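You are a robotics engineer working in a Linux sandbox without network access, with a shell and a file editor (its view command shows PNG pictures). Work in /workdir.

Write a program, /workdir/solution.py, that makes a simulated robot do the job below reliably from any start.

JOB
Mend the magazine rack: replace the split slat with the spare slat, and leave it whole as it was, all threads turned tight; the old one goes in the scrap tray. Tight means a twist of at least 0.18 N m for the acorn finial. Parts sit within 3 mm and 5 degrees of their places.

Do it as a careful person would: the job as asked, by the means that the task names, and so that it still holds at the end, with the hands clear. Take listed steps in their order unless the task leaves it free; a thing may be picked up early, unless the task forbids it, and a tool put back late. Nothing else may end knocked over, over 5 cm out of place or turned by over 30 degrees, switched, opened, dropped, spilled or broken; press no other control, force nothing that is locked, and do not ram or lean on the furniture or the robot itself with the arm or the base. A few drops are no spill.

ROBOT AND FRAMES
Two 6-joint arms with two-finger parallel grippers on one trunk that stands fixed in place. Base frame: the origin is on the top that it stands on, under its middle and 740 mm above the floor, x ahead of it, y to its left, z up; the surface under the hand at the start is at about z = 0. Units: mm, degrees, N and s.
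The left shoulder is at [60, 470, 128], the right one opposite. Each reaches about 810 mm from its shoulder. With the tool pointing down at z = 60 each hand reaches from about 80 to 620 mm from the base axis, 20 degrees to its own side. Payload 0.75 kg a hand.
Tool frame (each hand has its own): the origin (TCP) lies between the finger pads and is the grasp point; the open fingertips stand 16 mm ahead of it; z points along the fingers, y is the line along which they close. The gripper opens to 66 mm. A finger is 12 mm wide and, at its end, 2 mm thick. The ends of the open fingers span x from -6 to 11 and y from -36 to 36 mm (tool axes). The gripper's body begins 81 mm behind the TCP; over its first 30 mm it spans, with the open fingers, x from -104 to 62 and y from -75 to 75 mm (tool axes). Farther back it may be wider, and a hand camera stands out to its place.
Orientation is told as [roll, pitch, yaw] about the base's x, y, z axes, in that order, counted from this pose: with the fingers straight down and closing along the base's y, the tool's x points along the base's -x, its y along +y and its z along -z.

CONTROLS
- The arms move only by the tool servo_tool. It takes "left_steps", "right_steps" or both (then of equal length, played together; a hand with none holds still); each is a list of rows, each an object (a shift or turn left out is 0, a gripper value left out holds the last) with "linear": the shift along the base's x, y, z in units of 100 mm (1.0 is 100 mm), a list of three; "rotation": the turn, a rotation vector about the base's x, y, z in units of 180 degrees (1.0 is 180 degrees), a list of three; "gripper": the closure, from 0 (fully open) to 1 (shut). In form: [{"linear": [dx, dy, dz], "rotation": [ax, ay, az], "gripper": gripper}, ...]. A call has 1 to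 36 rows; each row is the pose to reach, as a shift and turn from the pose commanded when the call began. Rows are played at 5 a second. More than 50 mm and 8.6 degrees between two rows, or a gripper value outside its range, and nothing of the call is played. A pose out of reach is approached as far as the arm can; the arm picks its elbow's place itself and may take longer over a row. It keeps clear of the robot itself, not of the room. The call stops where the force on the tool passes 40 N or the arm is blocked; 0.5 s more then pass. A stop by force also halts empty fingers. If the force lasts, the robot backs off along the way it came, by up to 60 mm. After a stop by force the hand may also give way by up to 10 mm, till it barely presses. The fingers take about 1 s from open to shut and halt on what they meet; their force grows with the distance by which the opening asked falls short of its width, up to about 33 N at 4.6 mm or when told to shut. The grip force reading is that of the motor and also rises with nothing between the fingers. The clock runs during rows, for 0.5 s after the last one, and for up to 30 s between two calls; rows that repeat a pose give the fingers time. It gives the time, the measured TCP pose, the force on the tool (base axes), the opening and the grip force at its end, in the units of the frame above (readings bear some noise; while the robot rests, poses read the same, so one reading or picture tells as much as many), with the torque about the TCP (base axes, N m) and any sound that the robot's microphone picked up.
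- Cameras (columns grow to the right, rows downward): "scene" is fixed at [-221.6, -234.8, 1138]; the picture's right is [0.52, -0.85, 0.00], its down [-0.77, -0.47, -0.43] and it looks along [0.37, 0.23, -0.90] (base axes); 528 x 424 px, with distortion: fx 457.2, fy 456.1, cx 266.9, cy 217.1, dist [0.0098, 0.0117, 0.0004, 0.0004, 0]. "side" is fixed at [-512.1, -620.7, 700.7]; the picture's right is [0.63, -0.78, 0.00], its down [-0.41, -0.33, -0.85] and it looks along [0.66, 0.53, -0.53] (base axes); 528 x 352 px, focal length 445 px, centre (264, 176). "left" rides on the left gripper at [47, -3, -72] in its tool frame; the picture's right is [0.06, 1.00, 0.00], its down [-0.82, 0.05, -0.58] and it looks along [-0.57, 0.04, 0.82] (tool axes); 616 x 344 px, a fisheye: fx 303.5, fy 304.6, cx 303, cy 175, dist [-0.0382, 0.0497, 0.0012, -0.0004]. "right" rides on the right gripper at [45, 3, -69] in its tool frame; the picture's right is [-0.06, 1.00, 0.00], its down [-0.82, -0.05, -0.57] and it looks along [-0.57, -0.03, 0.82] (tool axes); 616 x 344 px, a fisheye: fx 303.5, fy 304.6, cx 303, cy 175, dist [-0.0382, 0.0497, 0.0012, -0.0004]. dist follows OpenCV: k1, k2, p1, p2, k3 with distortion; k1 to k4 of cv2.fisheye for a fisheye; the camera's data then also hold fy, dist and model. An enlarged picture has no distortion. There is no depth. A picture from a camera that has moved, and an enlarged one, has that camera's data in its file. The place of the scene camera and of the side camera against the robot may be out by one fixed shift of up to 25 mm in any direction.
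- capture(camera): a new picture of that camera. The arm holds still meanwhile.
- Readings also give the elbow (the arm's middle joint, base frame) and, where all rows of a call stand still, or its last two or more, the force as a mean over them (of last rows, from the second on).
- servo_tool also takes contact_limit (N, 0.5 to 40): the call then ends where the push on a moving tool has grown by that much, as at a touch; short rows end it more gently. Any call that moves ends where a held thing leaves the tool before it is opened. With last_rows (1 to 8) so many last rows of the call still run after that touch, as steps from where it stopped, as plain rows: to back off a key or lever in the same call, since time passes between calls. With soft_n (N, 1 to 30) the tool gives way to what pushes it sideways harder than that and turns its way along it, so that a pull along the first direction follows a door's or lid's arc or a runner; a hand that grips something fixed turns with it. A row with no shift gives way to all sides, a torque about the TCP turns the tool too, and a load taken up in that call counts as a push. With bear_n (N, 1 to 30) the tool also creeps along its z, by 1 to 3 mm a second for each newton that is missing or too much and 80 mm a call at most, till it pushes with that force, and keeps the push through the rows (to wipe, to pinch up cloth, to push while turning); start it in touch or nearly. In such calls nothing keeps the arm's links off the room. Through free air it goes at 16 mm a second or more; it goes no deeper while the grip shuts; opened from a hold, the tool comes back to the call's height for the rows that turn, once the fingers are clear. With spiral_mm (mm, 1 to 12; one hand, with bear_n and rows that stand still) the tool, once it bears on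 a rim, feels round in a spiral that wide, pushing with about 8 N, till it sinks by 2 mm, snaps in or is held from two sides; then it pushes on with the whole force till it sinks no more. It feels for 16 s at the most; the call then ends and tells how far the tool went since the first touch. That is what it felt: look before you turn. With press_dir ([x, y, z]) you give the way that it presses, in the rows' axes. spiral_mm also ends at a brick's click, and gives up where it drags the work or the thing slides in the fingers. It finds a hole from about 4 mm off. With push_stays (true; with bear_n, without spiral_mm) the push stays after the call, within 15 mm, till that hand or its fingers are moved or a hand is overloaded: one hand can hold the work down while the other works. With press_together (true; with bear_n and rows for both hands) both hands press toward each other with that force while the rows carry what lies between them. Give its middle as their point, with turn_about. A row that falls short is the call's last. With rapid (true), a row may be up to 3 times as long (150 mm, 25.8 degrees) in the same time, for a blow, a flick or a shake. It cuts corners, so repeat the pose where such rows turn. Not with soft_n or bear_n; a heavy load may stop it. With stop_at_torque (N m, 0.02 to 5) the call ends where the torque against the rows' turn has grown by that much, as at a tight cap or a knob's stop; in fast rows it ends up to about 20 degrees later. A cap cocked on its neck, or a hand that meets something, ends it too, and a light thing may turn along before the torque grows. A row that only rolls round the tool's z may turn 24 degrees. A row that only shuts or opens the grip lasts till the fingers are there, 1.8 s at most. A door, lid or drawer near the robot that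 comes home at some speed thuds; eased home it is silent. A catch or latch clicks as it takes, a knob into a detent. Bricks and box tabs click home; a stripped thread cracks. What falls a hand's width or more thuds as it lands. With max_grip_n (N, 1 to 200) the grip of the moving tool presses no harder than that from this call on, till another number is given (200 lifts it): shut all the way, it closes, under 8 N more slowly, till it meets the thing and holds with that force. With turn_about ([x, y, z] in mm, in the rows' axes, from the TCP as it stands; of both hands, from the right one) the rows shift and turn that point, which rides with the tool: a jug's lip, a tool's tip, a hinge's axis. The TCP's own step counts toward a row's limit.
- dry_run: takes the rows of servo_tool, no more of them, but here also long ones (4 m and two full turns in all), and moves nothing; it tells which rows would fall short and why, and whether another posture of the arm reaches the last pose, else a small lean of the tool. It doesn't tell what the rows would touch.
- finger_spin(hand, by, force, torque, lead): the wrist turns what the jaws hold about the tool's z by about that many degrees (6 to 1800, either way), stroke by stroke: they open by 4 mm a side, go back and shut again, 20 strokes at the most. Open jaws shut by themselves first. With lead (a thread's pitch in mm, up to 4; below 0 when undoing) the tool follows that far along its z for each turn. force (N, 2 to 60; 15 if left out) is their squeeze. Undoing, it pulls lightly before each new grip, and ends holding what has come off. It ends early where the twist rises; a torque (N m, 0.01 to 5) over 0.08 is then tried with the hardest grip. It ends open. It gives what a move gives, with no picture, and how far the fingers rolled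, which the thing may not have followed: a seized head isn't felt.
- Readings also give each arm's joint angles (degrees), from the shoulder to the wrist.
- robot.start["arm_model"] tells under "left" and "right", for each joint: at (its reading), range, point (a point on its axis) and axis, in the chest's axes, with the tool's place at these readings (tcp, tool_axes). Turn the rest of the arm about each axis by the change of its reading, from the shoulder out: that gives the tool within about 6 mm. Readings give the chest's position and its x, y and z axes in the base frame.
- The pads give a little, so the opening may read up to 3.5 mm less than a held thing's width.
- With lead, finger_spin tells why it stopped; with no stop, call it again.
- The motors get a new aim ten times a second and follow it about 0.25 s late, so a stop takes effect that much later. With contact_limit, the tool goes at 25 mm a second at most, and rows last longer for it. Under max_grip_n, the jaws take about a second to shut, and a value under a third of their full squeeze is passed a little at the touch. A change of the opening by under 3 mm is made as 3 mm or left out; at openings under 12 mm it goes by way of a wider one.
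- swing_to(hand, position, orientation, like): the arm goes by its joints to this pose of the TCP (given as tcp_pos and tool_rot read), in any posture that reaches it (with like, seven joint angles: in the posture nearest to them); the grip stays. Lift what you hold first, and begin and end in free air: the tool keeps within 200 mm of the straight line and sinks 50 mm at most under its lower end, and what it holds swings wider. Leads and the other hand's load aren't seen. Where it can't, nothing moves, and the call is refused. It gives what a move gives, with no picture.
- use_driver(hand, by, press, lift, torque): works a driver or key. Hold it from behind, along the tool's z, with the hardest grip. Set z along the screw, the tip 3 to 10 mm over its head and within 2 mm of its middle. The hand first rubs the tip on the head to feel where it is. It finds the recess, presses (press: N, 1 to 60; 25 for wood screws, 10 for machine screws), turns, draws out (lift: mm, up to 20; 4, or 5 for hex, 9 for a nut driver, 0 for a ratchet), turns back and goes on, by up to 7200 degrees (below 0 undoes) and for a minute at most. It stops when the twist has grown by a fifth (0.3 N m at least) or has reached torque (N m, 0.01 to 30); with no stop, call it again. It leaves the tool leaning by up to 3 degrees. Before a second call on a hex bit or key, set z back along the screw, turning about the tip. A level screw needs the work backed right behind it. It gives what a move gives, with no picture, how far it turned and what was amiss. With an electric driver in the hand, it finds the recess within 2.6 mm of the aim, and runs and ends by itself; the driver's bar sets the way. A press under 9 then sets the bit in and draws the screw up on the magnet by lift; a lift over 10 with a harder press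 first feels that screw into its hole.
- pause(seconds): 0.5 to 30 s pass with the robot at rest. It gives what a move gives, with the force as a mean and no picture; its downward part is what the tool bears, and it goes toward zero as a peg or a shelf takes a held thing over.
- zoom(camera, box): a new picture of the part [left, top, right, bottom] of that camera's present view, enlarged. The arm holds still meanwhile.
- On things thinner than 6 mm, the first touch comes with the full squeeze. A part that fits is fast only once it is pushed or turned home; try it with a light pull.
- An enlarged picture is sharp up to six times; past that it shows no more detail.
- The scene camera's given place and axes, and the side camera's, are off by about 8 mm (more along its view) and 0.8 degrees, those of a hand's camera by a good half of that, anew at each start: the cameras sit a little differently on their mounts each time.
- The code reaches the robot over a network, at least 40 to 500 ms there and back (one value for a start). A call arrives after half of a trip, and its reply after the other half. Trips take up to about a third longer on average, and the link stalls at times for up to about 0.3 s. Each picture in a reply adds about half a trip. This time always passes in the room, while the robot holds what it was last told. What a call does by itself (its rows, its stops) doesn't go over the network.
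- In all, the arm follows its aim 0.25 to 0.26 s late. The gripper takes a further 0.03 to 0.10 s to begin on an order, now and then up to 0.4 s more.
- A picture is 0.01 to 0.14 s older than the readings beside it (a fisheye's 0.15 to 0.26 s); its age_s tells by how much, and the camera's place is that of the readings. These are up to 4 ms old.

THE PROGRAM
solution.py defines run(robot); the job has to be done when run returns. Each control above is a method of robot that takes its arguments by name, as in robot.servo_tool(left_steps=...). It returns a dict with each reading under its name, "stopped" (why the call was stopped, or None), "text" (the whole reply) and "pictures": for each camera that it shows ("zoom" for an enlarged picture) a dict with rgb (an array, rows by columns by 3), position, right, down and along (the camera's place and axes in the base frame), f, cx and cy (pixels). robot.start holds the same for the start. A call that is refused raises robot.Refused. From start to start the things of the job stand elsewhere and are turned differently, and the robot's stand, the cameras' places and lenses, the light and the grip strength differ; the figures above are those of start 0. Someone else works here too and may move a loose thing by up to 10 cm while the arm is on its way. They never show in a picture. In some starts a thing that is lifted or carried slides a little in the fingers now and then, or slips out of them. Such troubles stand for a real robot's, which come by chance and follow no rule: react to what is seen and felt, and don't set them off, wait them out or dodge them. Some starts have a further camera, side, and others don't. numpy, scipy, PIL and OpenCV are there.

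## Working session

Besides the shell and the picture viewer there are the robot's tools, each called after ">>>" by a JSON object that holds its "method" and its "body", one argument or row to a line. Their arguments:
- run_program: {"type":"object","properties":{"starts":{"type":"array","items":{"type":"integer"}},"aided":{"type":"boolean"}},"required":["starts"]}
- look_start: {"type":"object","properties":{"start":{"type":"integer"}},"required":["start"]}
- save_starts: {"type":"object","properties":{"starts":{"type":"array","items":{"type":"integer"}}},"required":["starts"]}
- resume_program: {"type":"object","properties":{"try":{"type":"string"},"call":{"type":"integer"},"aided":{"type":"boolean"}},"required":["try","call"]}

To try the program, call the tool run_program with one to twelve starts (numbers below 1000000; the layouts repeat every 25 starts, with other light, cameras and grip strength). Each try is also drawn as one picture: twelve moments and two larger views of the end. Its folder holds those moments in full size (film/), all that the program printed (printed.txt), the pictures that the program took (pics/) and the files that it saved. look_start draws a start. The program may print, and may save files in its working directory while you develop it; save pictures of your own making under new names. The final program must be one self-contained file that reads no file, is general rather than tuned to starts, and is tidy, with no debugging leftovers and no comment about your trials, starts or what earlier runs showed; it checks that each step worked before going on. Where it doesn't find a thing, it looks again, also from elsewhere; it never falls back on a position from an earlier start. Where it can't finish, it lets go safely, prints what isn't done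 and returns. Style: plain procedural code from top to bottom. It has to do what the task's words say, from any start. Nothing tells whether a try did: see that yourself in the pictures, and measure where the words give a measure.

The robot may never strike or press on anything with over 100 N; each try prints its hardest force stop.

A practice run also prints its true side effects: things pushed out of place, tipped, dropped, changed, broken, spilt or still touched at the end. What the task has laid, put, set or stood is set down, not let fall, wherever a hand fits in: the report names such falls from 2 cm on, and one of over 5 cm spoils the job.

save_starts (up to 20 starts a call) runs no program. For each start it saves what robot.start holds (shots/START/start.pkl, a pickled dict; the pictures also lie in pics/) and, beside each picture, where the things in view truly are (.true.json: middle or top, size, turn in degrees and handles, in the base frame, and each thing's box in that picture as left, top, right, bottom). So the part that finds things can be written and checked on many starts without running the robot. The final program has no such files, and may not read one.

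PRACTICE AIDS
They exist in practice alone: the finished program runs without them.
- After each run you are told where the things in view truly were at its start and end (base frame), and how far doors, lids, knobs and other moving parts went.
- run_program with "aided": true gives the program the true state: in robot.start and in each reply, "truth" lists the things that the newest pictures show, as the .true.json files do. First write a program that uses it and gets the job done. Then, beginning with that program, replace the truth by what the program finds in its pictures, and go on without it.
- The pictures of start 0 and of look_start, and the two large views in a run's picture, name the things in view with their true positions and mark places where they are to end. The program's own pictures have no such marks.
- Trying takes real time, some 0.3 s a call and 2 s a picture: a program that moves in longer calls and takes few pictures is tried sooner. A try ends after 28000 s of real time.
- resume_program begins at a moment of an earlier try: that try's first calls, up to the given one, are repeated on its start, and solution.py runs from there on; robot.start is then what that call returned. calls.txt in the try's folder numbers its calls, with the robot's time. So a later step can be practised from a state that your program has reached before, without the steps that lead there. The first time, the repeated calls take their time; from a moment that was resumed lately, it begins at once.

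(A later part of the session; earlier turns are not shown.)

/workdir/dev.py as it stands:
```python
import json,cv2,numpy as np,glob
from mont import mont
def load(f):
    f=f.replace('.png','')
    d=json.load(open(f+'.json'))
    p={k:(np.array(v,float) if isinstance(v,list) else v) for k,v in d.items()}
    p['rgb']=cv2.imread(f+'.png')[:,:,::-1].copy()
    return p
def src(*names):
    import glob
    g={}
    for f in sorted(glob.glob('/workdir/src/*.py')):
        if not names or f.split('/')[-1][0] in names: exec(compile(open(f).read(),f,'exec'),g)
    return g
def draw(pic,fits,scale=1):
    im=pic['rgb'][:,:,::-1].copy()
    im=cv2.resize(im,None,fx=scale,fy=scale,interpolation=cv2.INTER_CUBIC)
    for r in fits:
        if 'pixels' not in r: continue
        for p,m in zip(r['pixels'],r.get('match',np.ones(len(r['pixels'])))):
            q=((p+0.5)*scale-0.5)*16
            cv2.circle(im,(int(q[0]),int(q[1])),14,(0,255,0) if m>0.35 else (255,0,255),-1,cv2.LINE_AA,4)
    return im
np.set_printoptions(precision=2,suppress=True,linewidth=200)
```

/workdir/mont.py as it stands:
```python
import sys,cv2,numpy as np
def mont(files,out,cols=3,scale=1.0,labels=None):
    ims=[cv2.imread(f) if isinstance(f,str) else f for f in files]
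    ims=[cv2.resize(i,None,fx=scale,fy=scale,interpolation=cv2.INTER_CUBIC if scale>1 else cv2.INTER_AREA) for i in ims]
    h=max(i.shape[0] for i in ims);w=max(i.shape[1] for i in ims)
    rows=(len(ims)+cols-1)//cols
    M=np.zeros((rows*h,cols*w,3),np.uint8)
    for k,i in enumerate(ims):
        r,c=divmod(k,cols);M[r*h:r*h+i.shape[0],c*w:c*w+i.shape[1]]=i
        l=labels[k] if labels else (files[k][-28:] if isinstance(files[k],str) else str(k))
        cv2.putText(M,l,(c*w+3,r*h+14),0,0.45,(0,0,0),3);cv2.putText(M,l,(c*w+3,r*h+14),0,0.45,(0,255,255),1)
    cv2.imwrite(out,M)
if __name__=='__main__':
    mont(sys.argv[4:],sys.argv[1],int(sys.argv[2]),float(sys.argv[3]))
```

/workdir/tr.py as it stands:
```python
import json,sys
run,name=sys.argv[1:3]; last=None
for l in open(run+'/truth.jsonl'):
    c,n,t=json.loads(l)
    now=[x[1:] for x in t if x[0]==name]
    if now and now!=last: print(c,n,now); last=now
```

```bash
cd /workdir; grep -n -B3 -E "^HELD False" runs/037_start61/log.txt | cut -c1-150 | head -50; grep -c "^HELD False" runs/03[57]_start*/log.txt | grep -v ":0"
```

```text
413-  see 167 left camera f303 number 4 slat share 0.31 n 31 step [-0.03  0.75  0.12 -0.01 -0.13  0.01] sur 0.3 sd [0.15 3.43 0.65 0.52 0.81 0.11] REJ
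414-  see 168 left camera f303 number 4 slat share 0.32 n 32 step [-0.04  2.27  0.22 -0.1  -0.16 -0.  ] sur 0.4 sd [0.15 5.27 0.69 0.63 0.81 0.11] REJ
415-  see 169 left camera f303 number 4 slat share 0.31 n 32 step [-0.05  4.72  0.3  -0.31 -0.21 -0.02] sur 0.4 sd [0.15 6.63 0.74 0.77 0.82 0.12] REJ
416:HELD False [-0.17  0.03  0.03  0.02  0.25 -0.09]
--
460-  see 178 left camera f303 number 4 slat share 0.32 n 32 step [-0.01  0.7   0.14 -0.01 -0.18 -0.01] sur 0.3 sd [0.14 3.41 0.69 0.52 0.78 0.11] REJ
461-  see 179 left camera f303 number 4 slat share 0.32 n 33 step [-0.02  2.09  0.24 -0.09 -0.23 -0.01] sur 0.4 sd [0.15 5.32 0.75 0.65 0.79 0.11] REJ
462-  see 180 left camera f303 number 4 slat share 0.32 n 34 step [-0.03  4.28  0.35 -0.26 -0.27 -0.03] sur 0.4 sd [0.15 6.76 0.77 0.77 0.8  0.12] REJ
463:HELD False [-0.55  0.03 -0.06  0.04  0.29  0.04]
--
633-  see 263 left camera f303 number 5 slat share 0.32 n 34 step [-0.    0.64  0.17  0.04 -0.3  -0.01] sur 0.3 sd [0.14 3.23 0.71 0.56 0.76 0.11] REJ
634-  see 264 left camera f303 number 5 slat share 0.32 n 34 step [-0.01  1.75  0.27 -0.03 -0.34 -0.02] sur 0.4 sd [0.15 4.87 0.77 0.69 0.77 0.11] REJ
635-  see 265 left camera f303 number 5 slat share 0.32 n 35 step [-0.03  3.67  0.35 -0.2  -0.41 -0.03] sur 0.5 sd [0.15 5.64 0.78 0.8  0.77 0.11] REJ
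636:HELD False [-0.74  0.01 -0.21  0.04  0.44  0.07]
--
682-  see 274 left camera f303 number 5 slat share 0.33 n 30 step [ 0.01  0.65 -0.   -0.13  0.02 -0.03] sur 0.3 sd [0.15 3.2  0.77 0.62 0.8  0.11] REJ
683-  see 275 left camera f303 number 5 slat share 0.33 n 30 step [ 0.    1.64  0.01 -0.21 -0.01 -0.04] sur 0.3 sd [0.16 4.9  0.83 0.75 0.81 0.12] REJ
684-  see 276 left camera f303 number 5 slat share 0.34 n 32 step [-0.   -6.76  0.1  -0.3  -0.01 -0.04] sur 0.4 sd [0.15 7.18 0.81 0.85 0.79 0.12] REJ
685:HELD False [ 0.53 -0.   -0.49 -0.08  0.16 -0.15]
--
729-  see 285 left camera f303 number 5 slat share 0.33 n 34 step [ 0.    0.52 -0.03 -0.03 -0.19 -0.01] sur 0.2 sd [0.14 3.2  0.71 0.58 0.75 0.11] REJ
730-  see 286 left camera f303 number 5 slat share 0.33 n 34 step [ 0.    1.67  0.04 -0.08 -0.23 -0.02] sur 0.3 sd [0.14 4.68 0.76 0.71 0.75 0.11] REJ
731-  see 287 left camera f303 number 5 slat share 0.33 n 34 step [-0.    2.82  0.07 -0.21 -0.26 -0.03] sur 0.4 sd [0.14 5.72 0.78 0.81 0.75 0.12] REJ
732:HELD False [-0.5   0.03 -0.32  0.03  0.38  0.01]
--
784-  see 301 left camera f303 number 5 slat share 0.30 n 30 step [-0.    0.45  0.05  0.   -0.11  0.01] sur 0.2 sd [0.14 3.46 0.67 0.62 0.78 0.11] REJ
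785-  see 302 left camera f303 number 5 slat share 0.30 n 30 step [-0.01  1.23  0.09 -0.07 -0.15  0.  ] sur 0.2 sd [0.14 5.36 0.74 0.77 0.78 0.11] REJ
786-  see 303 left camera f303 number 5 slat share 0.30 n 30 step [-0.02  2.5   0.15 -0.22 -0.14 -0.01] sur 0.2 sd [0.15 7.3  0.78 0.92 0.8  0.12] REJ
787:HELD False [-0.38 -0.01 -0.69 -0.03  0.11 -0.01]
--
946-  see 370 left camera f303 number 6 slat share 0.32 n 32 step [ 0.    0.39 -0.1   0.01 -0.01 -0.04] sur 0.3 sd [0.14 3.38 0.72 0.55 0.76 0.11] REJ
947-  see 371 left camera f303 number 6 slat share 0.33 n 33 step [-0.    0.8  -0.08 -0.03 -0.03 -0.05] sur 0.3 sd [0.14 5.25 0.78 0.67 0.77 0.11] REJ
948-  see 372 left camera f303 number 6 slat share 0.33 n 33 step [-0.02  1.57 -0.04 -0.1  -0.   -0.05] sur 0.3 sd [0.15 6.94 0.8  0.8  0.79 0.12] REJ
949:HELD False [-0.05 -0.01 -0.77 -0.03  0.23  0.01]
--
993-  see 381 left camera f303 number 6 slat share 0.31 n 33 step [-0.04  0.54  0.09 -0.   -0.49 -0.  ] sur 0.5 sd [0.14 3.36 0.69 0.53 0.76 0.1 ] REJ
994-  see 382 left camera f303 number 6 slat share 0.31 n 33 step [-0.05  1.45  0.2  -0.05 -0.55 -0.01] sur 0.6 sd [0.14 5.24 0.76 0.67 0.77 0.11] REJ
995-  see 383 left camera f303 number 6 slat share 0.31 n 33 step [-0.06  2.81  0.23 -0.18 -0.49 -0.02] sur 0.5 sd [0.15 6.81 0.78 0.79 0.79 0.11] REJ
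996:HELD False [-0.09 -0.01 -1.03  0.04  0.54 -0.03]
--
1040-  see 392 left camera f303 number 6 slat share 0.32 n 32 step [ 0.01  0.43 -0.08 -0.08 -0.09 -0.03] sur 0.3 sd [0.14 3.37 0.72 0.56 0.76 0.11] RE
1041-  see 393 left camera f303 number 6 slat share 0.32 n 32 step [-0.01  1.1   0.   -0.11 -0.14 -0.03] sur 0.3 sd [0.14 5.26 0.79 0.69 0.77 0.11] RE
1042-  see 394 left camera f303 number 6 slat share 0.32 n 33 step [-0.01  2.26  0.02 -0.23 -0.14 -0.04] sur 0.3 sd [0.15 6.88 0.82 0.82 0.78 0.12] RE
1043:HELD False [ 0.38 -0.01 -0.83 -0.02  0.4  -0.05]
--
1088-  see 403 left camera f303 number 6 slat share 0.31 n 32 step [-0.03  0.45 -0.16 -0.12 -0.19 -0.03] sur 0.3 sd [0.14 3.36 0.73 0.56 0.78 0.11] RE
1089-  see 404 left camera f303 number 6 slat share 0.31 n 32 step [-0.03  1.2  -0.13 -0.18 -0.2  -0.03] sur 0.3 sd [0.15 5.26 0.78 0.68 0.79 0.11] RE
1090-  see 405 left camera f303 number 6 slat share 0.32 n 32 step [-0.04  2.5  -0.1  -0.32 -0.25 -0.04] sur 0.4 sd [0.15 6.94 0.81 0.81 0.79 0.11] RE
1091:HELD False [ 0.26  0.04 -0.74  0.06  0.25 -0.06]
--
runs/037_start61/log.txt:14
runs/037_start62/log.txt:1
runs/037_start65/log.txt:1
runs/037_start67/log.txt:1
```

```bash
cd /workdir; ls runs/037_start61 | grep -E "fit(16[5-9]|263|370)"; python3 mont.py v/m.png 2 1 runs/037_start61/fit166.jpg runs/037_start61/fit167.jpg runs/037_start61/fit263.jpg runs/037_start61/fit370.jpg; sed -n 385,416p runs/037_start61/log.txt | cut -c1-170; cat devrun.py
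```

```text
fit165.jpg
fit166.jpg
fit167.jpg
fit168.jpg
fit169.jpg
fit263.jpg
fit370.jpg
mv 749 r [198.4 -41.2 110.4] err [0.  0.6 1.7] [-0.   0.1  0. ] dq [-0.   0.  -0.4  0.1  0.4 -0. ] F [2.0, 3.5, 11.5] o 10.8  
  see 157 left camera f303 rack share 0.53 n 233 step [-0.1   0.15  0.08  0.01  0.   -0.07] sur 0.4 sd [0.24 0.3  0.25 0.06 0.07 0.09] 
  see 158 left camera f303 spare slat share 0.38 n 3 step [ 0.02 -0.   -0.11  0.03  0.    0.  ] sur 0.1 sd [0.62 1.36 1.7  1.44 0.6  0.33] REJECTED
  see 159 right camera f303 rack share 0.55 n 48 step [ 0.49 -0.12  0.19 -0.02 -0.06  0.07] sur 0.9 sd [0.3  0.67 0.37 0.11 0.11 0.14] 
  see 160 right camera f303 spare slat share 0.78 n 52 step [ 0.02  0.    0.59  0.35  0.04 -0.12] sur 0.5 sd [0.16 1.56 0.59 0.38 1.02 0.08] 
HOME [-0.48  0.55 -1.04  0.01  0.54  0.01]
mv 751 r [198.3 -40.6 112. ] err [-0.1  0.1  0. ] [ 0. -0.  0.] dq [ 0.  0. -0. -0.  0.  0.] F [-1.7, -4.2, 7.4] o 10.8  
mv 754 r [198.5 -41.  164.9] err [ 0.  -0.7 -4. ] [-0.3  0.1 -0.1] dq [-0.   0.2  0.4 -0.  -0.3  0.1] F [-0.6, 0.5, -6.7] o 34.7  
  see 161 right camera f303 rack share 0.68 n 149 step [-0.48 -0.76  0.09 -0.01 -0.03 -0.11] sur 0.7 sd [0.2  0.64 0.32 0.11 0.09 0.08] 
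SAVED step10 clock 754.5
   at call 375
=== STEP 11 fit the number 4 slat call 375 clock 754.5
GRIP number 4 slat 9.300203323364258 left [324.51 369.2   12.47] 90.38561849016425 [ 0. 12.  8.] [0. 0. 0.]
mv 765 l [312.5 369.1 110.4] err [-0.9 -1.8  0.9] [-0.2  0.   0. ] dq [ 0.4 -0.1 -0.1  0.1  0.3  0.3] F [0.5, 0.0, 5.5] o 34.7  
  see 162 left camera f303 number 4 slat share 0.54 n 56 step [-0.19 -0.67  0.12 -0.01 -0.06 -0.05] sur 0.3 sd [0.19 1.91 0.68 0.2  0.21 0.17] 
   there number 4 slat -4.0
mv 767 l [313.2 368.9  55.4] err [-1.  -0.1 -0.2] [-0.1 -0.  -0.1] dq [ 0.1 -0.2  0.2  0.1 -0.1 -0.1] F [0.1, 0.2, 4.8] o 34.7  
  see 163 left camera f303 number 4 slat share 0.53 n 71 step [ 0.14 -0.06  0.34 -0.03 -0.08  0.01] sur 0.6 sd [0.11 2.08 0.6  0.19 0.21 0.1 ] 
   there number 4 slat -2.0
mv 770 l [313.4 369.   20.4] err [ 0.4  0.1 -0.7] [-0.  -0.1  0.2] dq [ 0.   0.2  0.1 -0.3 -0.3  0.4] F [0.0, -1.0, 4.9] o 34.7  
  see 164 left camera f303 number 4 slat share 0.54 n 70 step [ 0.15 -0.53  0.11 -0.04 -0.05  0.02] sur 0.5 sd [0.1  2.48 0.44 0.18 0.2  0.08] 
   there number 4 slat -2.0
mv 774 l [313.4 369.2  59.2] err [ 0.3 -1.1  1.1] [-0.3 -0.3  0.2] dq [ 0.1 -0.2  0.   0.1 -0.2  0.3] F [1.8, -0.8, -8.3] o 10.8  
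  see 165 left camera f303 number 4 slat share 0.49 n 57 step [-0.09  0.16  0.05 -0.31 -0.29 -0.11] sur 0.6 sd [0.12 3.34 0.65 0.45 0.61 0.1 ] 
HELD True [-0.18  0.03  0.03  0.02  0.25 -0.09]
mv 780 r [ 257.9 -236.   288.9] err [ 0.8 -1.8  1.5] [-0.2 -0.6 -0. ] dq [-0.1 -0.2 -0.1 -0.5  0.  -0.1] F [8.6, 5.2, 5.6] o 65.9  
  see 166 right camera f303 rack share 0.56 n 263 step [-0.14  0.31  0.02 -0.03  0.01 -0.06] sur 0.6 sd [0.26 0.37 0.29 0.07 0.09 0.07] 
mv 787 l [197.2  -7.9 315. ] err [-0.9 -1.3 -1.8] [ 0.3  0.3 -0.4] dq [ 0.   0.6 -0.7  0.3  0.5 -0.2] F [-6.3, 15.6, -11.5] o 10.8  
  see 167 left camera f303 number 4 slat share 0.31 n 31 step [-0.03  0.75  0.12 -0.01 -0.13  0.01] sur 0.3 sd [0.15 3.43 0.65 0.52 0.81 0.11] REJECTED
  see 168 left camera f303 number 4 slat share 0.32 n 32 step [-0.04  2.27  0.22 -0.1  -0.16 -0.  ] sur 0.4 sd [0.15 5.27 0.69 0.63 0.81 0.11] REJECTED
  see 169 left camera f303 number 4 slat share 0.31 n 32 step [-0.05  4.72  0.3  -0.31 -0.21 -0.02] sur 0.4 sd [0.15 6.63 0.74 0.77 0.82 0.12] REJECTED
HELD False [-0.17  0.03  0.03  0.02  0.25 -0.09]
"""Development harness: loads src/*.py and supplies tracing."""
import glob,pickle,cv2,numpy as np,time
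from dev import draw
np.set_printoptions(precision=2,suppress=True,linewidth=220)
G={}
LOG=[None];N=[0]
def log(*a):
    if LOG[0] is None: LOG[0]=open('log.txt','w')
    print(*a,file=LOG[0],flush=True)
def TRACE(world,picture,name,found,step,surprise,good):
    N[0]+=1
    cam=world['parent']['picture']
    log('  see %03d'%N[0],cam,'f%d'%picture['f'],name,'share %.2f n %d'%(found['share'],found['count']),'step',step,'sur %.1f'%surprise,'sd',np.sqrt(np.abs(np.diag(found['cover']))),'' if good else 'REJECTED')
    cv2.imwrite('fit%03d.jpg'%N[0],draw(picture,[found]))
def MOVED(world,hand,goal,stopped,change,angles,lag):
    T=G['located'](world,hand);r=world['reading']
    log('mv %.0f'%r['clock'],hand[0],goal[:3,3].round(1),'err',(T[:3,3]-goal[:3,3]).round(1),G['turn_of'](T[:3,:3]@goal[:3,:3].T).round(1),'dq',(world['angles'][hand]-angles).round(1),'F',r[hand+'_contact_force'],'o',r[hand+'_opening'],stopped or '','' if world['sure'][hand] else '?')
G.update(TRACE=TRACE,MOVED=MOVED,log=log)
for f in sorted(glob.glob('/workdir/src/*.py')): exec(compile(open(f).read(),f,'exec'),G)
_fit=G['fit']
def fit(picture,solids,guess,freedom,others=(),spacing=6.0):
    r=_fit(picture,solids,guess,freedom,others,spacing)
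    if os.path.exists('/workdir/DUMP'):
        with open('fits.pkl','ab') as o: pickle.dump((N[0]+1,CALLS[0],{k:v for k,v in picture.items() if k not in('rgb','colours')},solids,guess,freedom,others,spacing,r['pose'],r['share']),o)
    return r
G['fit']=fit
def save(world,name):
    pickle.dump({k:v for k,v in world.items() if k!='robot'},open(name+'.pkl','wb'))
    log('SAVED',name,'clock',world['reading']['clock'])
def restore(robot,path):
    w=pickle.load(open(path,'rb'));w['robot']=robot
    return w
G.update(save=save,restore=restore)
def truth(reply,name):
    t=reply['truth'];t=t['things'] if isinstance(t,dict) else t
    return [x for x in t if x['name']==name]
G['truth']=truth

import traceback,types,json,os
CALLS=[0]
def proxy(robot,hook=None):
    P=types.SimpleNamespace(start=robot.start,Refused=robot.Refused)
    def wrap(n):
        f=getattr(robot,n)
        def g(**k):
            CALLS[0]+=1
            r=f(**k)
            LAST[0]=r
            if r.get('truth'):
                t=r['truth'];t=t['things'] if isinstance(t,dict) else t
                with open('truth.jsonl','a') as o: o.write(json.dumps([CALLS[0],N[0],[(x['name'],x['centre'],x['yaw'],x.get('tilt')) for x in t if 'centre' in x]])+'\n')
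            if r.get('stopped'): log('STOPPED call',CALLS[0],r['stopped'])
            if r.get('sound') or 'heard' in r.get('text','') or 'microphone' in r.get('text',''): log('SOUND',r.get('sound'),[l for l in r['text'].split('\n') if 'heard' in l or 'sound' in l or 'microphone' in l])
            return r
        return g
    for n in ('servo_tool','capture','zoom','swing_to','dry_run','finger_spin','pause'): setattr(P,n,wrap(n))
    return P
LAST=[None]
G['traceback']=traceback
def drive(robot,resume=None,until=99,after=None,hook=None):
    """resume: path of a stepNN.pkl; hook(world,k) is called before step k"""
    P=proxy(robot); k=[0]; first=0
    if resume:
        w=restore(P,resume); first=w['_step']; CALLS[0]=w['_call']; G['new_world']=lambda r: w
    f=G['persist']
    def g(world,words,*a):
        k[0]+=1
        if k[0]<=first: return True
        if k[0]>until: raise StopIteration
        if hook: hook(world,k[0])
        log('=== STEP',k[0],words,'call',CALLS[0],'clock',world['reading']['clock'])
        r=f(world,words,*a)
        world['_step']=k[0];world['_call']=CALLS[0]
        save(world,'step%02d'%k[0]); log('   at call',CALLS[0])
        return r
    G['persist']=g
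    try: G['run'](P)
    except StopIteration: print('until',k[0]-1,'call',CALLS[0])
    except Exception as e:
        log(traceback.format_exc()); print('CRASH step',k[0],'call',CALLS[0],repr(e)[:300])
```

View /workdir/v/m.png

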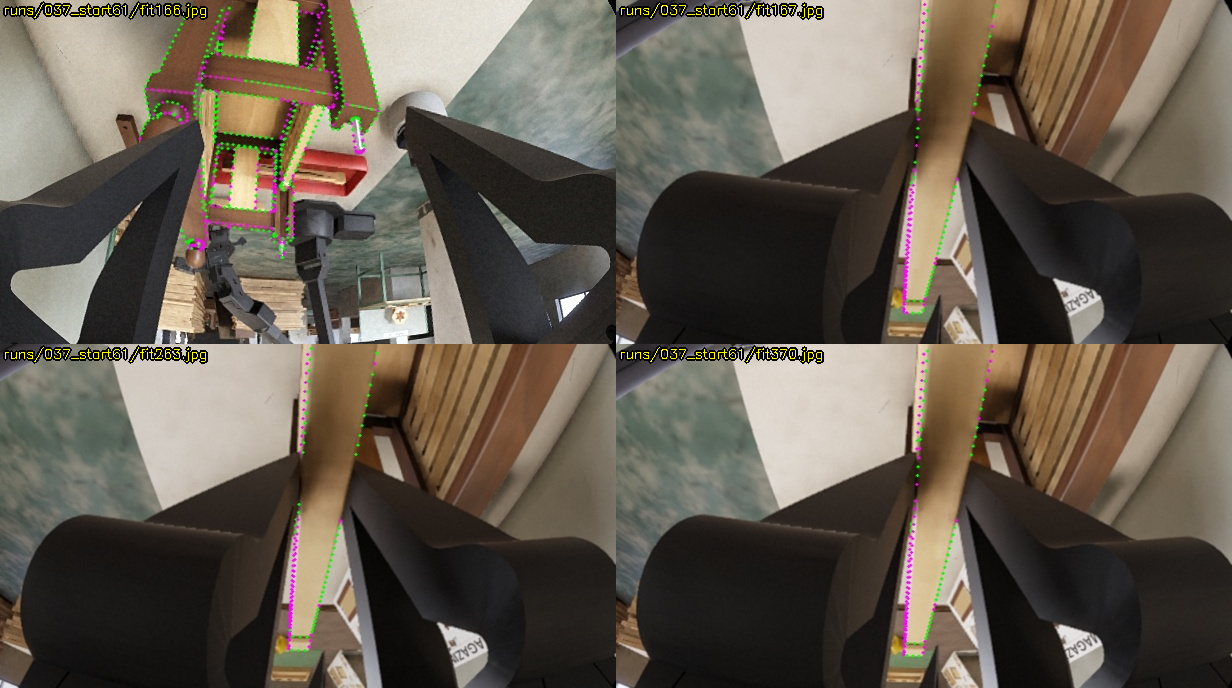

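```bash
cd /workdir; for s in 62 65 67; do echo == $s; grep -n -B4 -E "^HELD False" runs/037_start$s/log.txt | cut -c1-150; done; echo; grep -h -B1 "^HELD" runs/03[457]_start*/log.txt | grep -E "see .*(slat|rail)" | sed -E 's/.*(slat|rail) share ([0-9.]+).*/\1 \2/' | awk '{printf "%s %.2f\n",$1,int($2*20)/20}' | sort | uniq -c
```

```text
== 62
138-  see 058 right camera f303 rack share 0.64 n 167 step [-0.04  0.05 -0.01 -0.03 -0.05  0.16] sur 0.6 sd [0.3  0.3  0.33 0.09 0.09 0.08] 
139-  see 059 right camera f303 right finial share 0.29 n 6 step [-0.09  0.59 -0.57  0.17 -0.07 -0.  ] sur 0.6 sd [0.27 0.61 0.95 0.82 0.41 0.24] REJE
140-  see 060 right camera f303 right finial share 0.31 n 7 step [-0.04  1.14 -1.56  0.01 -0.04 -0.  ] sur 0.3 sd [0.27 0.66 1.15 0.84 0.41 0.24] REJE
141-  see 061 right camera f303 right finial share 0.31 n 7 step [-0.03  1.19 -1.66 -0.01 -0.03 -0.  ] sur 0.2 sd [0.27 0.67 1.16 0.85 0.41 0.24] REJE
142:HELD False [ 0.01 -0.    0.02  0.   -0.   -0.  ]
== 65
471-mv 812 l [190.5  -2.5 320. ] err [2.1 0.9 1.1] [0.7 0.  0.6] dq [-0.1  1.  -2.  -0.3  1.6  0.5] F [-4.8, 15.2, -11.3] o 10.8  
472-  see 180 left camera f303 number 4 slat share 0.33 n 36 step [ 0.03  0.7   0.02 -0.24 -0.21 -0.02] sur 0.3 sd [0.12 3.46 0.75 0.57 0.7  0.1 ] REJ
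473-  see 181 left camera f303 number 4 slat share 0.33 n 36 step [ 0.03  2.41  0.02 -0.38 -0.23 -0.03] sur 0.5 sd [0.12 5.51 0.86 0.74 0.7  0.1 ] REJ
474-  see 182 left camera f303 number 4 slat share 0.34 n 36 step [ 0.03  6.46  0.05 -0.78 -0.29 -0.04] sur 0.6 sd [0.13 7.07 0.9  0.92 0.71 0.1 ] REJ
475:HELD False [ 0.21  0.05  0.46  0.06 -0.16 -0.09]
== 67
131-  see 057 right camera f303 rack share 0.60 n 176 step [ 0.45  0.14 -0.1  -0.03 -0.08 -0.13] sur 0.7 sd [0.32 0.28 0.33 0.07 0.09 0.08] 
132-  see 058 right camera f303 right finial share 0.24 n 6 step [ 0.06 -0.49 -0.25  0.05  0.05  0.  ] sur 0.4 sd [0.23 0.54 0.71 0.79 0.4  0.25] REJE
133-  see 059 right camera f303 right finial share 0.25 n 7 step [-0.03 -0.12 -1.55  0.03 -0.04 -0.  ] sur 0.3 sd [0.25 0.66 0.88 0.81 0.41 0.25] REJE
134-  see 060 right camera f303 right finial share 0.25 n 7 step [-0.04 -0.05 -1.69  0.01 -0.05 -0.  ] sur 0.2 sd [0.26 0.68 0.92 0.81 0.41 0.25] REJE
135:HELD False [ 0.02 -0.   -0.02 -0.   -0.01  0.  ]

      3 rail 0.50
     15 rail 0.55
      9 rail 0.60
     11 rail 0.65
     20 rail 0.70
      8 rail 0.75
      1 rail 0.80
     15 slat 0.30
      2 slat 0.35
      8 slat 0.40
     49 slat 0.45
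     31 slat 0.50
     46 slat 0.55
     47 slat 0.60
    109 slat 0.65
     33 slat 0.70
     23 slat 0.75
```

```bash
cd /workdir; for s in 62 66; do echo == $s; awk '/=== STEP 10/,0' runs/037_start$s/log.txt | grep -v -E "^  (File|  )|^    " | cut -c1-175 | head -34; done
```

```text
== 62
=== STEP 10 fit the spare slat call 311 clock 575.8
GRIP spare slat 12.336826512247185 right [  71.24 -331.37   12.4 ] -99.94366318646632 [ 0. 95.  8.] [-45.   0.   0.]
mv 582 r [ 164.8 -347.8  110.4] err [ 1.1  0.2 -1.4] [ 0.  -0.4 -0.1] dq [-0.   0.1  0.1 -0.1 -0.5  0. ] F [1.6, 0.5, 4.0] o 35.0  
  see 111 right camera f303 spare slat share 0.61 n 42 step [ 0.73 -1.5   0.01 -0.   -0.   -0.06] sur 0.3 sd [0.36 0.63 0.77 0.22 0.21 0.25] 
   there spare slat -2.0
mv 584 r [ 163.3 -348.3   55.4] err [0.1 0.5 0.8] [ 0.  -0.2  0.1] dq [ 0.2 -0.2 -0.1 -0.   0.1  0.1] F [1.5, -0.2, 4.4] o 35.0  
  see 112 right camera f303 spare slat share 0.65 n 52 step [ 0.2  -0.04  0.05  0.   -0.    0.07] sur 0.2 sd [0.3  0.47 0.73 0.22 0.21 0.19] 
   there spare slat 0.0
mv 586 r [ 163.3 -348.4   20.4] err [-0.2  0.6  0.7] [ 0.1 -0.2  0.1] dq [ 0.2 -0.3  0.   0.1 -0.   0.1] F [1.9, 0.2, 5.1] o 35.0  
  see 113 right camera f303 spare slat share 0.60 n 55 step [ 0.23  0.11  0.07  0.01 -0.   -0.02] sur 0.2 sd [0.27 0.36 0.64 0.22 0.21 0.16] 
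   there spare slat -2.0
mv 590 r [ 163.  -348.1   60.6] err [2.2 0.1 1.8] [ 0.4 -0.7  0.1] dq [-0.2 -0.6 -0.2 -0.1 -0.  -0.2] F [-0.5, -0.7, -7.3] o 10.6  
  see 114 right camera f303 spare slat share 0.74 n 52 step [-0.13 -1.01  0.34 -0.41 -0.07 -0.06] sur 0.6 sd [0.21 0.42 1.61 0.97 0.99 0.13] 
HELD True [-0.57  0.01 -0.68  0.01 -0.33 -0.03]
Traceback (most recent call last):
RuntimeError: there is no room to set the spare slat down

mv 598 l [250. 400. 340.] err [-2.6 -0.4  1.9] [-0.3 -0.6 -0.2] dq [ 0.3 -0.6  0.1  0.1 -0.1  0.1] F [6.7, -2.0, 6.1] o 65.7  
mv 602 r [ 250. -400.  340.] err [-3.2  0.9  1.7] [ 0.1 -0.4  0.6] dq [ 0.5 -0.6  0.1 -0.   0.1 -0. ] F [0.4, 0.9, -4.0] o 11.0  
mv 606 l [256.9 187.3 310.2] err [0.7 0.4 1.5] [-0.2 -0.3  0.2] dq [-0.1 -0.2 -0.1 -0.  -0.2  0. ] F [6.7, -4.7, 5.9] o 65.7  
  see 115 left camera f303 rack share 0.49 n 241 step [-1.25 -0.62  0.   -0.02  0.09  0.06] sur 1.2 sd [0.28 0.41 0.32 0.08 0.1  0.08] 
Traceback (most recent call last):
RuntimeError: there is no room to set the spare slat down

mv 613 l [250. 400. 340.] err [-2.4  0.5 -0.1] [-0.1 -0.6 -0.3] dq [ 0.2 -0.8  0.6 -0.1 -0.4 -0.2] F [6.0, -1.7, 6.0] o 65.7  
mv 617 l [256.  186.9 310.2] err [0.4 1.4 1.2] [ 0.2 -0.1  0.3] dq [-0.  -0.1 -0.2 -0.3  0.3  0.3] F [6.4, -6.9, 6.3] o 65.7  
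  see 116 left camera f303 rack share 0.49 n 238 step [-0.71 -0.38  0.14 -0.03  0.09  0.  ] sur 0.9 sd [0.28 0.4  0.32 0.08 0.1  0.07] 
Traceback (most recent call last):
RuntimeError: there is no room to set the spare slat down

mv 624 l [250. 400. 340.] err [-1.9 -0.2  1.7] [-0.2 -0.4 -0.1] dq [ 0.2 -0.4 -0.1  0.   0.1  0.1] F [5.8, -2.5, 5.5] o 65.7  
mv 628 l [255.8 186.8 310.1] err [-0.4 -0.   0.7] [ 0.1 -0.4  0.1] dq [ 0.3 -0.2 -0.  -0.4 -0.2  0.3] F [5.5, -4.6, 6.1] o 65.7  
  see 117 left camera f303 rack share 0.49 n 237 step [-0.33 -0.25  0.04 -0.03  0.07  0.02] sur 0.6 sd [0.28 0.4  0.31 0.07 0.1  0.07] 
Traceback (most recent call last):
== 66
=== STEP 10 fit the spare slat call 306 clock 585.3
GRIP spare slat 10.54209625610305 right [  54.25 -336.19   12.4 ] -79.21870969249821 [ 0. 70.  8.] [-45.   0.   0.]
mv 591 r [ 123.  -323.1  110.4] err [ 0.6 -0.1  0.6] [ 0.  -0.3 -0.4] dq [-0.1 -0.3 -0.  -0.1 -0.   0.3] F [0.4, 0.7, 3.5] o 35.1  
  see 111 right camera f303 spare slat share 0.50 n 41 step [ 0.74 -1.84 -0.06 -0.    0.   -0.22] sur 0.3 sd [0.29 0.8  0.78 0.21 0.2  0.21] 
   there spare slat -2.0
mv 594 r [ 121.5 -324.4   55.4] err [1.1 0.5 0. ] [ 0.2 -0.2 -0.1] dq [-0.1 -0.1 -0.1 -0.  -0.2 -0. ] F [1.8, 1.0, 4.7] o 35.1  
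  see 112 right camera f303 spare slat share 0.49 n 47 step [ 0.58 -0.15 -0.02  0.01  0.   -0.04] sur 0.5 sd [0.23 0.59 0.72 0.21 0.2  0.16] 
   there spare slat 0.0
mv 595 r [ 121.5 -325.    20.4] err [1.2 0.6 0.4] [ 0.1 -0.3  0. ] dq [ 0.  -0.2 -0.1 -0.2 -0.1  0.2] F [0.9, 2.2, 5.1] o 35.1  
  see 113 right camera f303 spare slat share 0.56 n 56 step [ 0.27 -0.82  0.11  0.02 -0.01 -0.04] sur 0.5 sd [0.19 0.46 0.59 0.2  0.2  0.13] 
   there spare slat 0.0
mv 599 r [ 121.6 -324.3   60.7] err [1.4 0.7 1.1] [ 0.1 -0.7 -0.2] dq [ 0.1 -0.5 -0.1 -0.2 -0.1  0.5] F [0.3, 0.3, -7.5] o 10.7  
  see 114 right camera f303 spare slat share 0.70 n 60 step [ 0.14 -0.08  0.15 -0.3   0.14  0.21] sur 0.9 sd [0.19 0.56 1.46 0.96 0.97 0.11] 
HELD True [ 0.06 -0.14 -0.17 -0.05 -0.25  0.13]
Traceback (most recent call last):
RuntimeError: there is no room to set the spare slat down

mv 608 l [250. 400. 340.] err [-1.8  0.9  0.6] [ 0.1 -0.1  0.1] dq [ 0.  -0.3  0.1 -0.1  0.2  0. ] F [6.2, -2.3, 5.2] o 65.9  
mv 612 r [ 250. -400.  340.] err [-2.5 -0.   2.3] [ 0.2 -0.3  0.1] dq [ 0.2 -0.5 -0.2  0.1  0.3  0.1] F [-0.4, 0.3, -5.8] o 10.7  
mv 617 l [268.2 208.6 310.3] err [-0.1  0.9 -0.9] [ 0.2 -0.2  0.1] dq [ 0.  -0.2  0.3 -0.3 -0.2  0.1] F [6.0, -4.9, 5.4] o 65.9  
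  see 115 left camera f303 rack share 0.50 n 246 step [-2.33 -0.44 -0.01 -0.    0.08 -0.  ] sur 1.9 sd [0.28 0.42 0.34 0.08 0.1  0.08] 
Traceback (most recent call last):
RuntimeError: there is no room to set the spare slat down

mv 624 l [250. 400. 340.] err [-2.  -0.2  1.6] [-0.2 -0.3  0.2] dq [ 0.1 -0.4 -0.   0.1  0.1  0.3] F [4.9, -2.0, 5.3] o 65.9  
mv 628 l [266.8 208.2 310.3] err [-0.5  0.4  0.3] [ 0.2 -0.3  0.1] dq [ 0.2 -0.2  0.  -0.4 -0.   0.3] F [6.4, -4.4, 6.2] o 65.9  
  see 116 left camera f303 rack share 0.50 n 238 step [-0.91 -0.29 -0.02 -0.02  0.1  -0.01] sur 1.0 sd [0.28 0.4  0.33 0.08 0.1  0.08] 
Traceback (most recent call last):
RuntimeError: there is no room to set the spare slat down

mv 634 l [250. 400. 340.] err [-1.7  0.2  1.1] [-0.2 -0.2  0.2] dq [ 0.1 -0.4  0.   0.   0.1  0.2] F [4.9, -2.5, 5.2] o 65.9  
mv 638 l [266.5 208.1 310.3] err [-0.2  1.6  0.1] [ 0.3 -0.2 -0.1] dq [-0.  -0.2  0.  -0.3  0.2 -0.1] F [6.7, -4.8, 6.4] o 65.9  
  see 117 left camera f303 rack share 0.50 n 236 step [-0.74 -0.4   0.32 -0.06  0.09 -0.  ] sur 0.9 sd [0.28 0.41 0.33 0.08 0.1  0.07] 
Traceback (most recent call last):
```

```bash
cd /workdir; for s in 62 66; do python3 tr.py runs/037_start$s "spare slat" | head -8; grep -n "place spare" runs/037_start$s/log.txt | head -3; done; ls runs/037_start62 | head -20; ls runs/037_start62/film; cat t29.py | head -50; python3 mont.py v/m.png 2 1 runs/037_start62/fit111.jpg runs/037_start66/fit111.jpg runs/037_start62/film/$(ls runs/037_start62/film | tail -1) runs/037_start66/film/$(ls runs/037_start66/film | tail -1)
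```

```text
1 0 [[[78.0, -330.0, 12.0], -10.0, 0]]
319 113 [[[78.0, -330.0, 13.0], -10.0, 0]]
320 113 [[[80.0, -330.0, 54.0], -10.0, 1]]
322 114 [[[80.0, -329.0, 54.0], -10.0, 1]]
323 114 [[[81.0, -329.0, 54.0], -10.0, 1]]
324 114 [[[193.0, -448.0, 287.0], 40.0, 30]]
325 114 [[[193.0, -448.0, 287.0], 40.0, 31]]
327 115 [[[193.0, -448.0, 288.0], 40.0, 31]]
42:   place spare slat [ 68. 116.] -90.0 share 0.0 -60.0 0.31880498448780814
46:   place spare slat [ 608.42 -284.85] 8.0 share 0.0 -118.0 0.31036950258600815
50:   place spare slat [216.01 119.16] -88.0 share 0.0 -24.0 0.34380121592354645
1 0 [[[52.0, -336.0, 12.0], 11.0, 0]]
315 113 [[[53.0, -335.0, 53.0], 11.0, 1]]
316 113 [[[53.0, -335.0, 54.0], 11.0, 1]]
317 114 [[[54.0, -335.0, 54.0], 11.0, 1]]
318 114 [[[54.0, -334.0, 54.0], 11.0, 1]]
319 114 [[[200.0, -438.0, 300.0], 40.0, 30]]
320 114 [[[201.0, -438.0, 301.0], 40.0, 31]]
324 115 [[[201.0, -438.0, 302.0], 40.0, 31]]
48:   place spare slat [ 492. -276.] 0.0 share 0.0 0.0 0.4625570831323706
52:   place spare slat [ 492. -326.] 0.0 share 0.0 -6.0 0.37171626000587515
56:   place spare slat [ 492. -278.] 0.0 share 0.0 -70.0 0.34184379249117747
calls.txt
film
film.png
fit001.jpg
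fit002.jpg
fit003.jpg
fit004.jpg
fit005.jpg
fit006.jpg
fit007.jpg
fit008.jpg
fit009.jpg
fit010.jpg
fit011.jpg
fit012.jpg
fit013.jpg
fit014.jpg
fit015.jpg
fit016.jpg
fit017.jpg
00_0s.png
01_15s.png
02_53s.png
03_84s.png
04_127s.png
05_166s.png
06_236s.png
07_299s.png
08_422s.png
09_528s.png
10_692s.png
11_751s.png
# offline: parking sequence for saved worlds (state after slide)
import pickle,numpy as np,sys,os,glob,cv2,time
sys.path.insert(0,'/workdir'); os.chdir('/tmp')
import devrun; G=devrun.G; globals().update(G)
def top(w,extra=()):
    im=np.full((360,620,3),235,np.uint8)
    P=lambda p: np.stack([(600-p[...,1])/2,(620-p[...,0])/2],-1).astype(np.int32)
    for part in FIXTURES: cv2.fillConvexPoly(im,cv2.convexHull(P(part['ends'].reshape(-1,3))),(120,120,120))
    for n in w['shapes']:
        c={'slat':(60,170,220),'rail':(30,60,120),'finial':(30,60,120),'tray':(60,60,220),'rack':(90,120,150),'leaflet':(255,255,255)}[kind(n).split()[-1]]
        cv2.fillConvexPoly(im,cv2.convexHull(P(carry(located(w,n),BULK[kind(n)]['ends'].reshape(-1,3)))),c)
    for T in extra:
        for part in HAND_BODY: cv2.polylines(im,[cv2.convexHull(P(carry(T,part['ends'].reshape(-1,3))))],True,(0,160,0))
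    return im
def load(f):
    w=pickle.load(open(f,'rb')); w.setdefault("rack's way",[]); w.setdefault('gripped',{}); return w
def parked(w,verbose=True):
    out=[]
    for name in w['above']:
        hand='right' if name=='right finial' else 'left'
        a=angles_at(w,hand,located(w,'rack')@raised(w['seats'][name],60)@(tool_pose(Z*25,0) if kind(name)=='finial' else grip_on(name,hand)))
        w['angles'][hand]=a
        define(w,name,inverse(grip_on(name,hand)),np.ones(6),hand); w['shapes'][name]=SHAPES[kind(name)]
        t=time.time(); p=parking_place(w,hand,name)
        stand(w,name,p,1,1); out.append('%s(%d,%d,%d)'%(name[-4:],*p[:2,3],heading(p)))
    es=[choose_grip(w,n,HANDS if kind(n) in BARS else [n.split()[0]],obstacles(w,n))[0] for n in w['above']]
    if verbose: print(' '.join(out),np.round(es),'%.1fs'%(time.time()-t))
if __name__=='__main__':
    ims=[]
    for f in sorted(glob.glob('/workdir/runs/029_*/step02.pkl')):
        w=load(f); parked(w); ims.append(top(w))
    cv2.imwrite('/workdir/v/m.png',np.vstack([np.hstack(ims[i:i+3]) for i in range(0,12,3)]))
```

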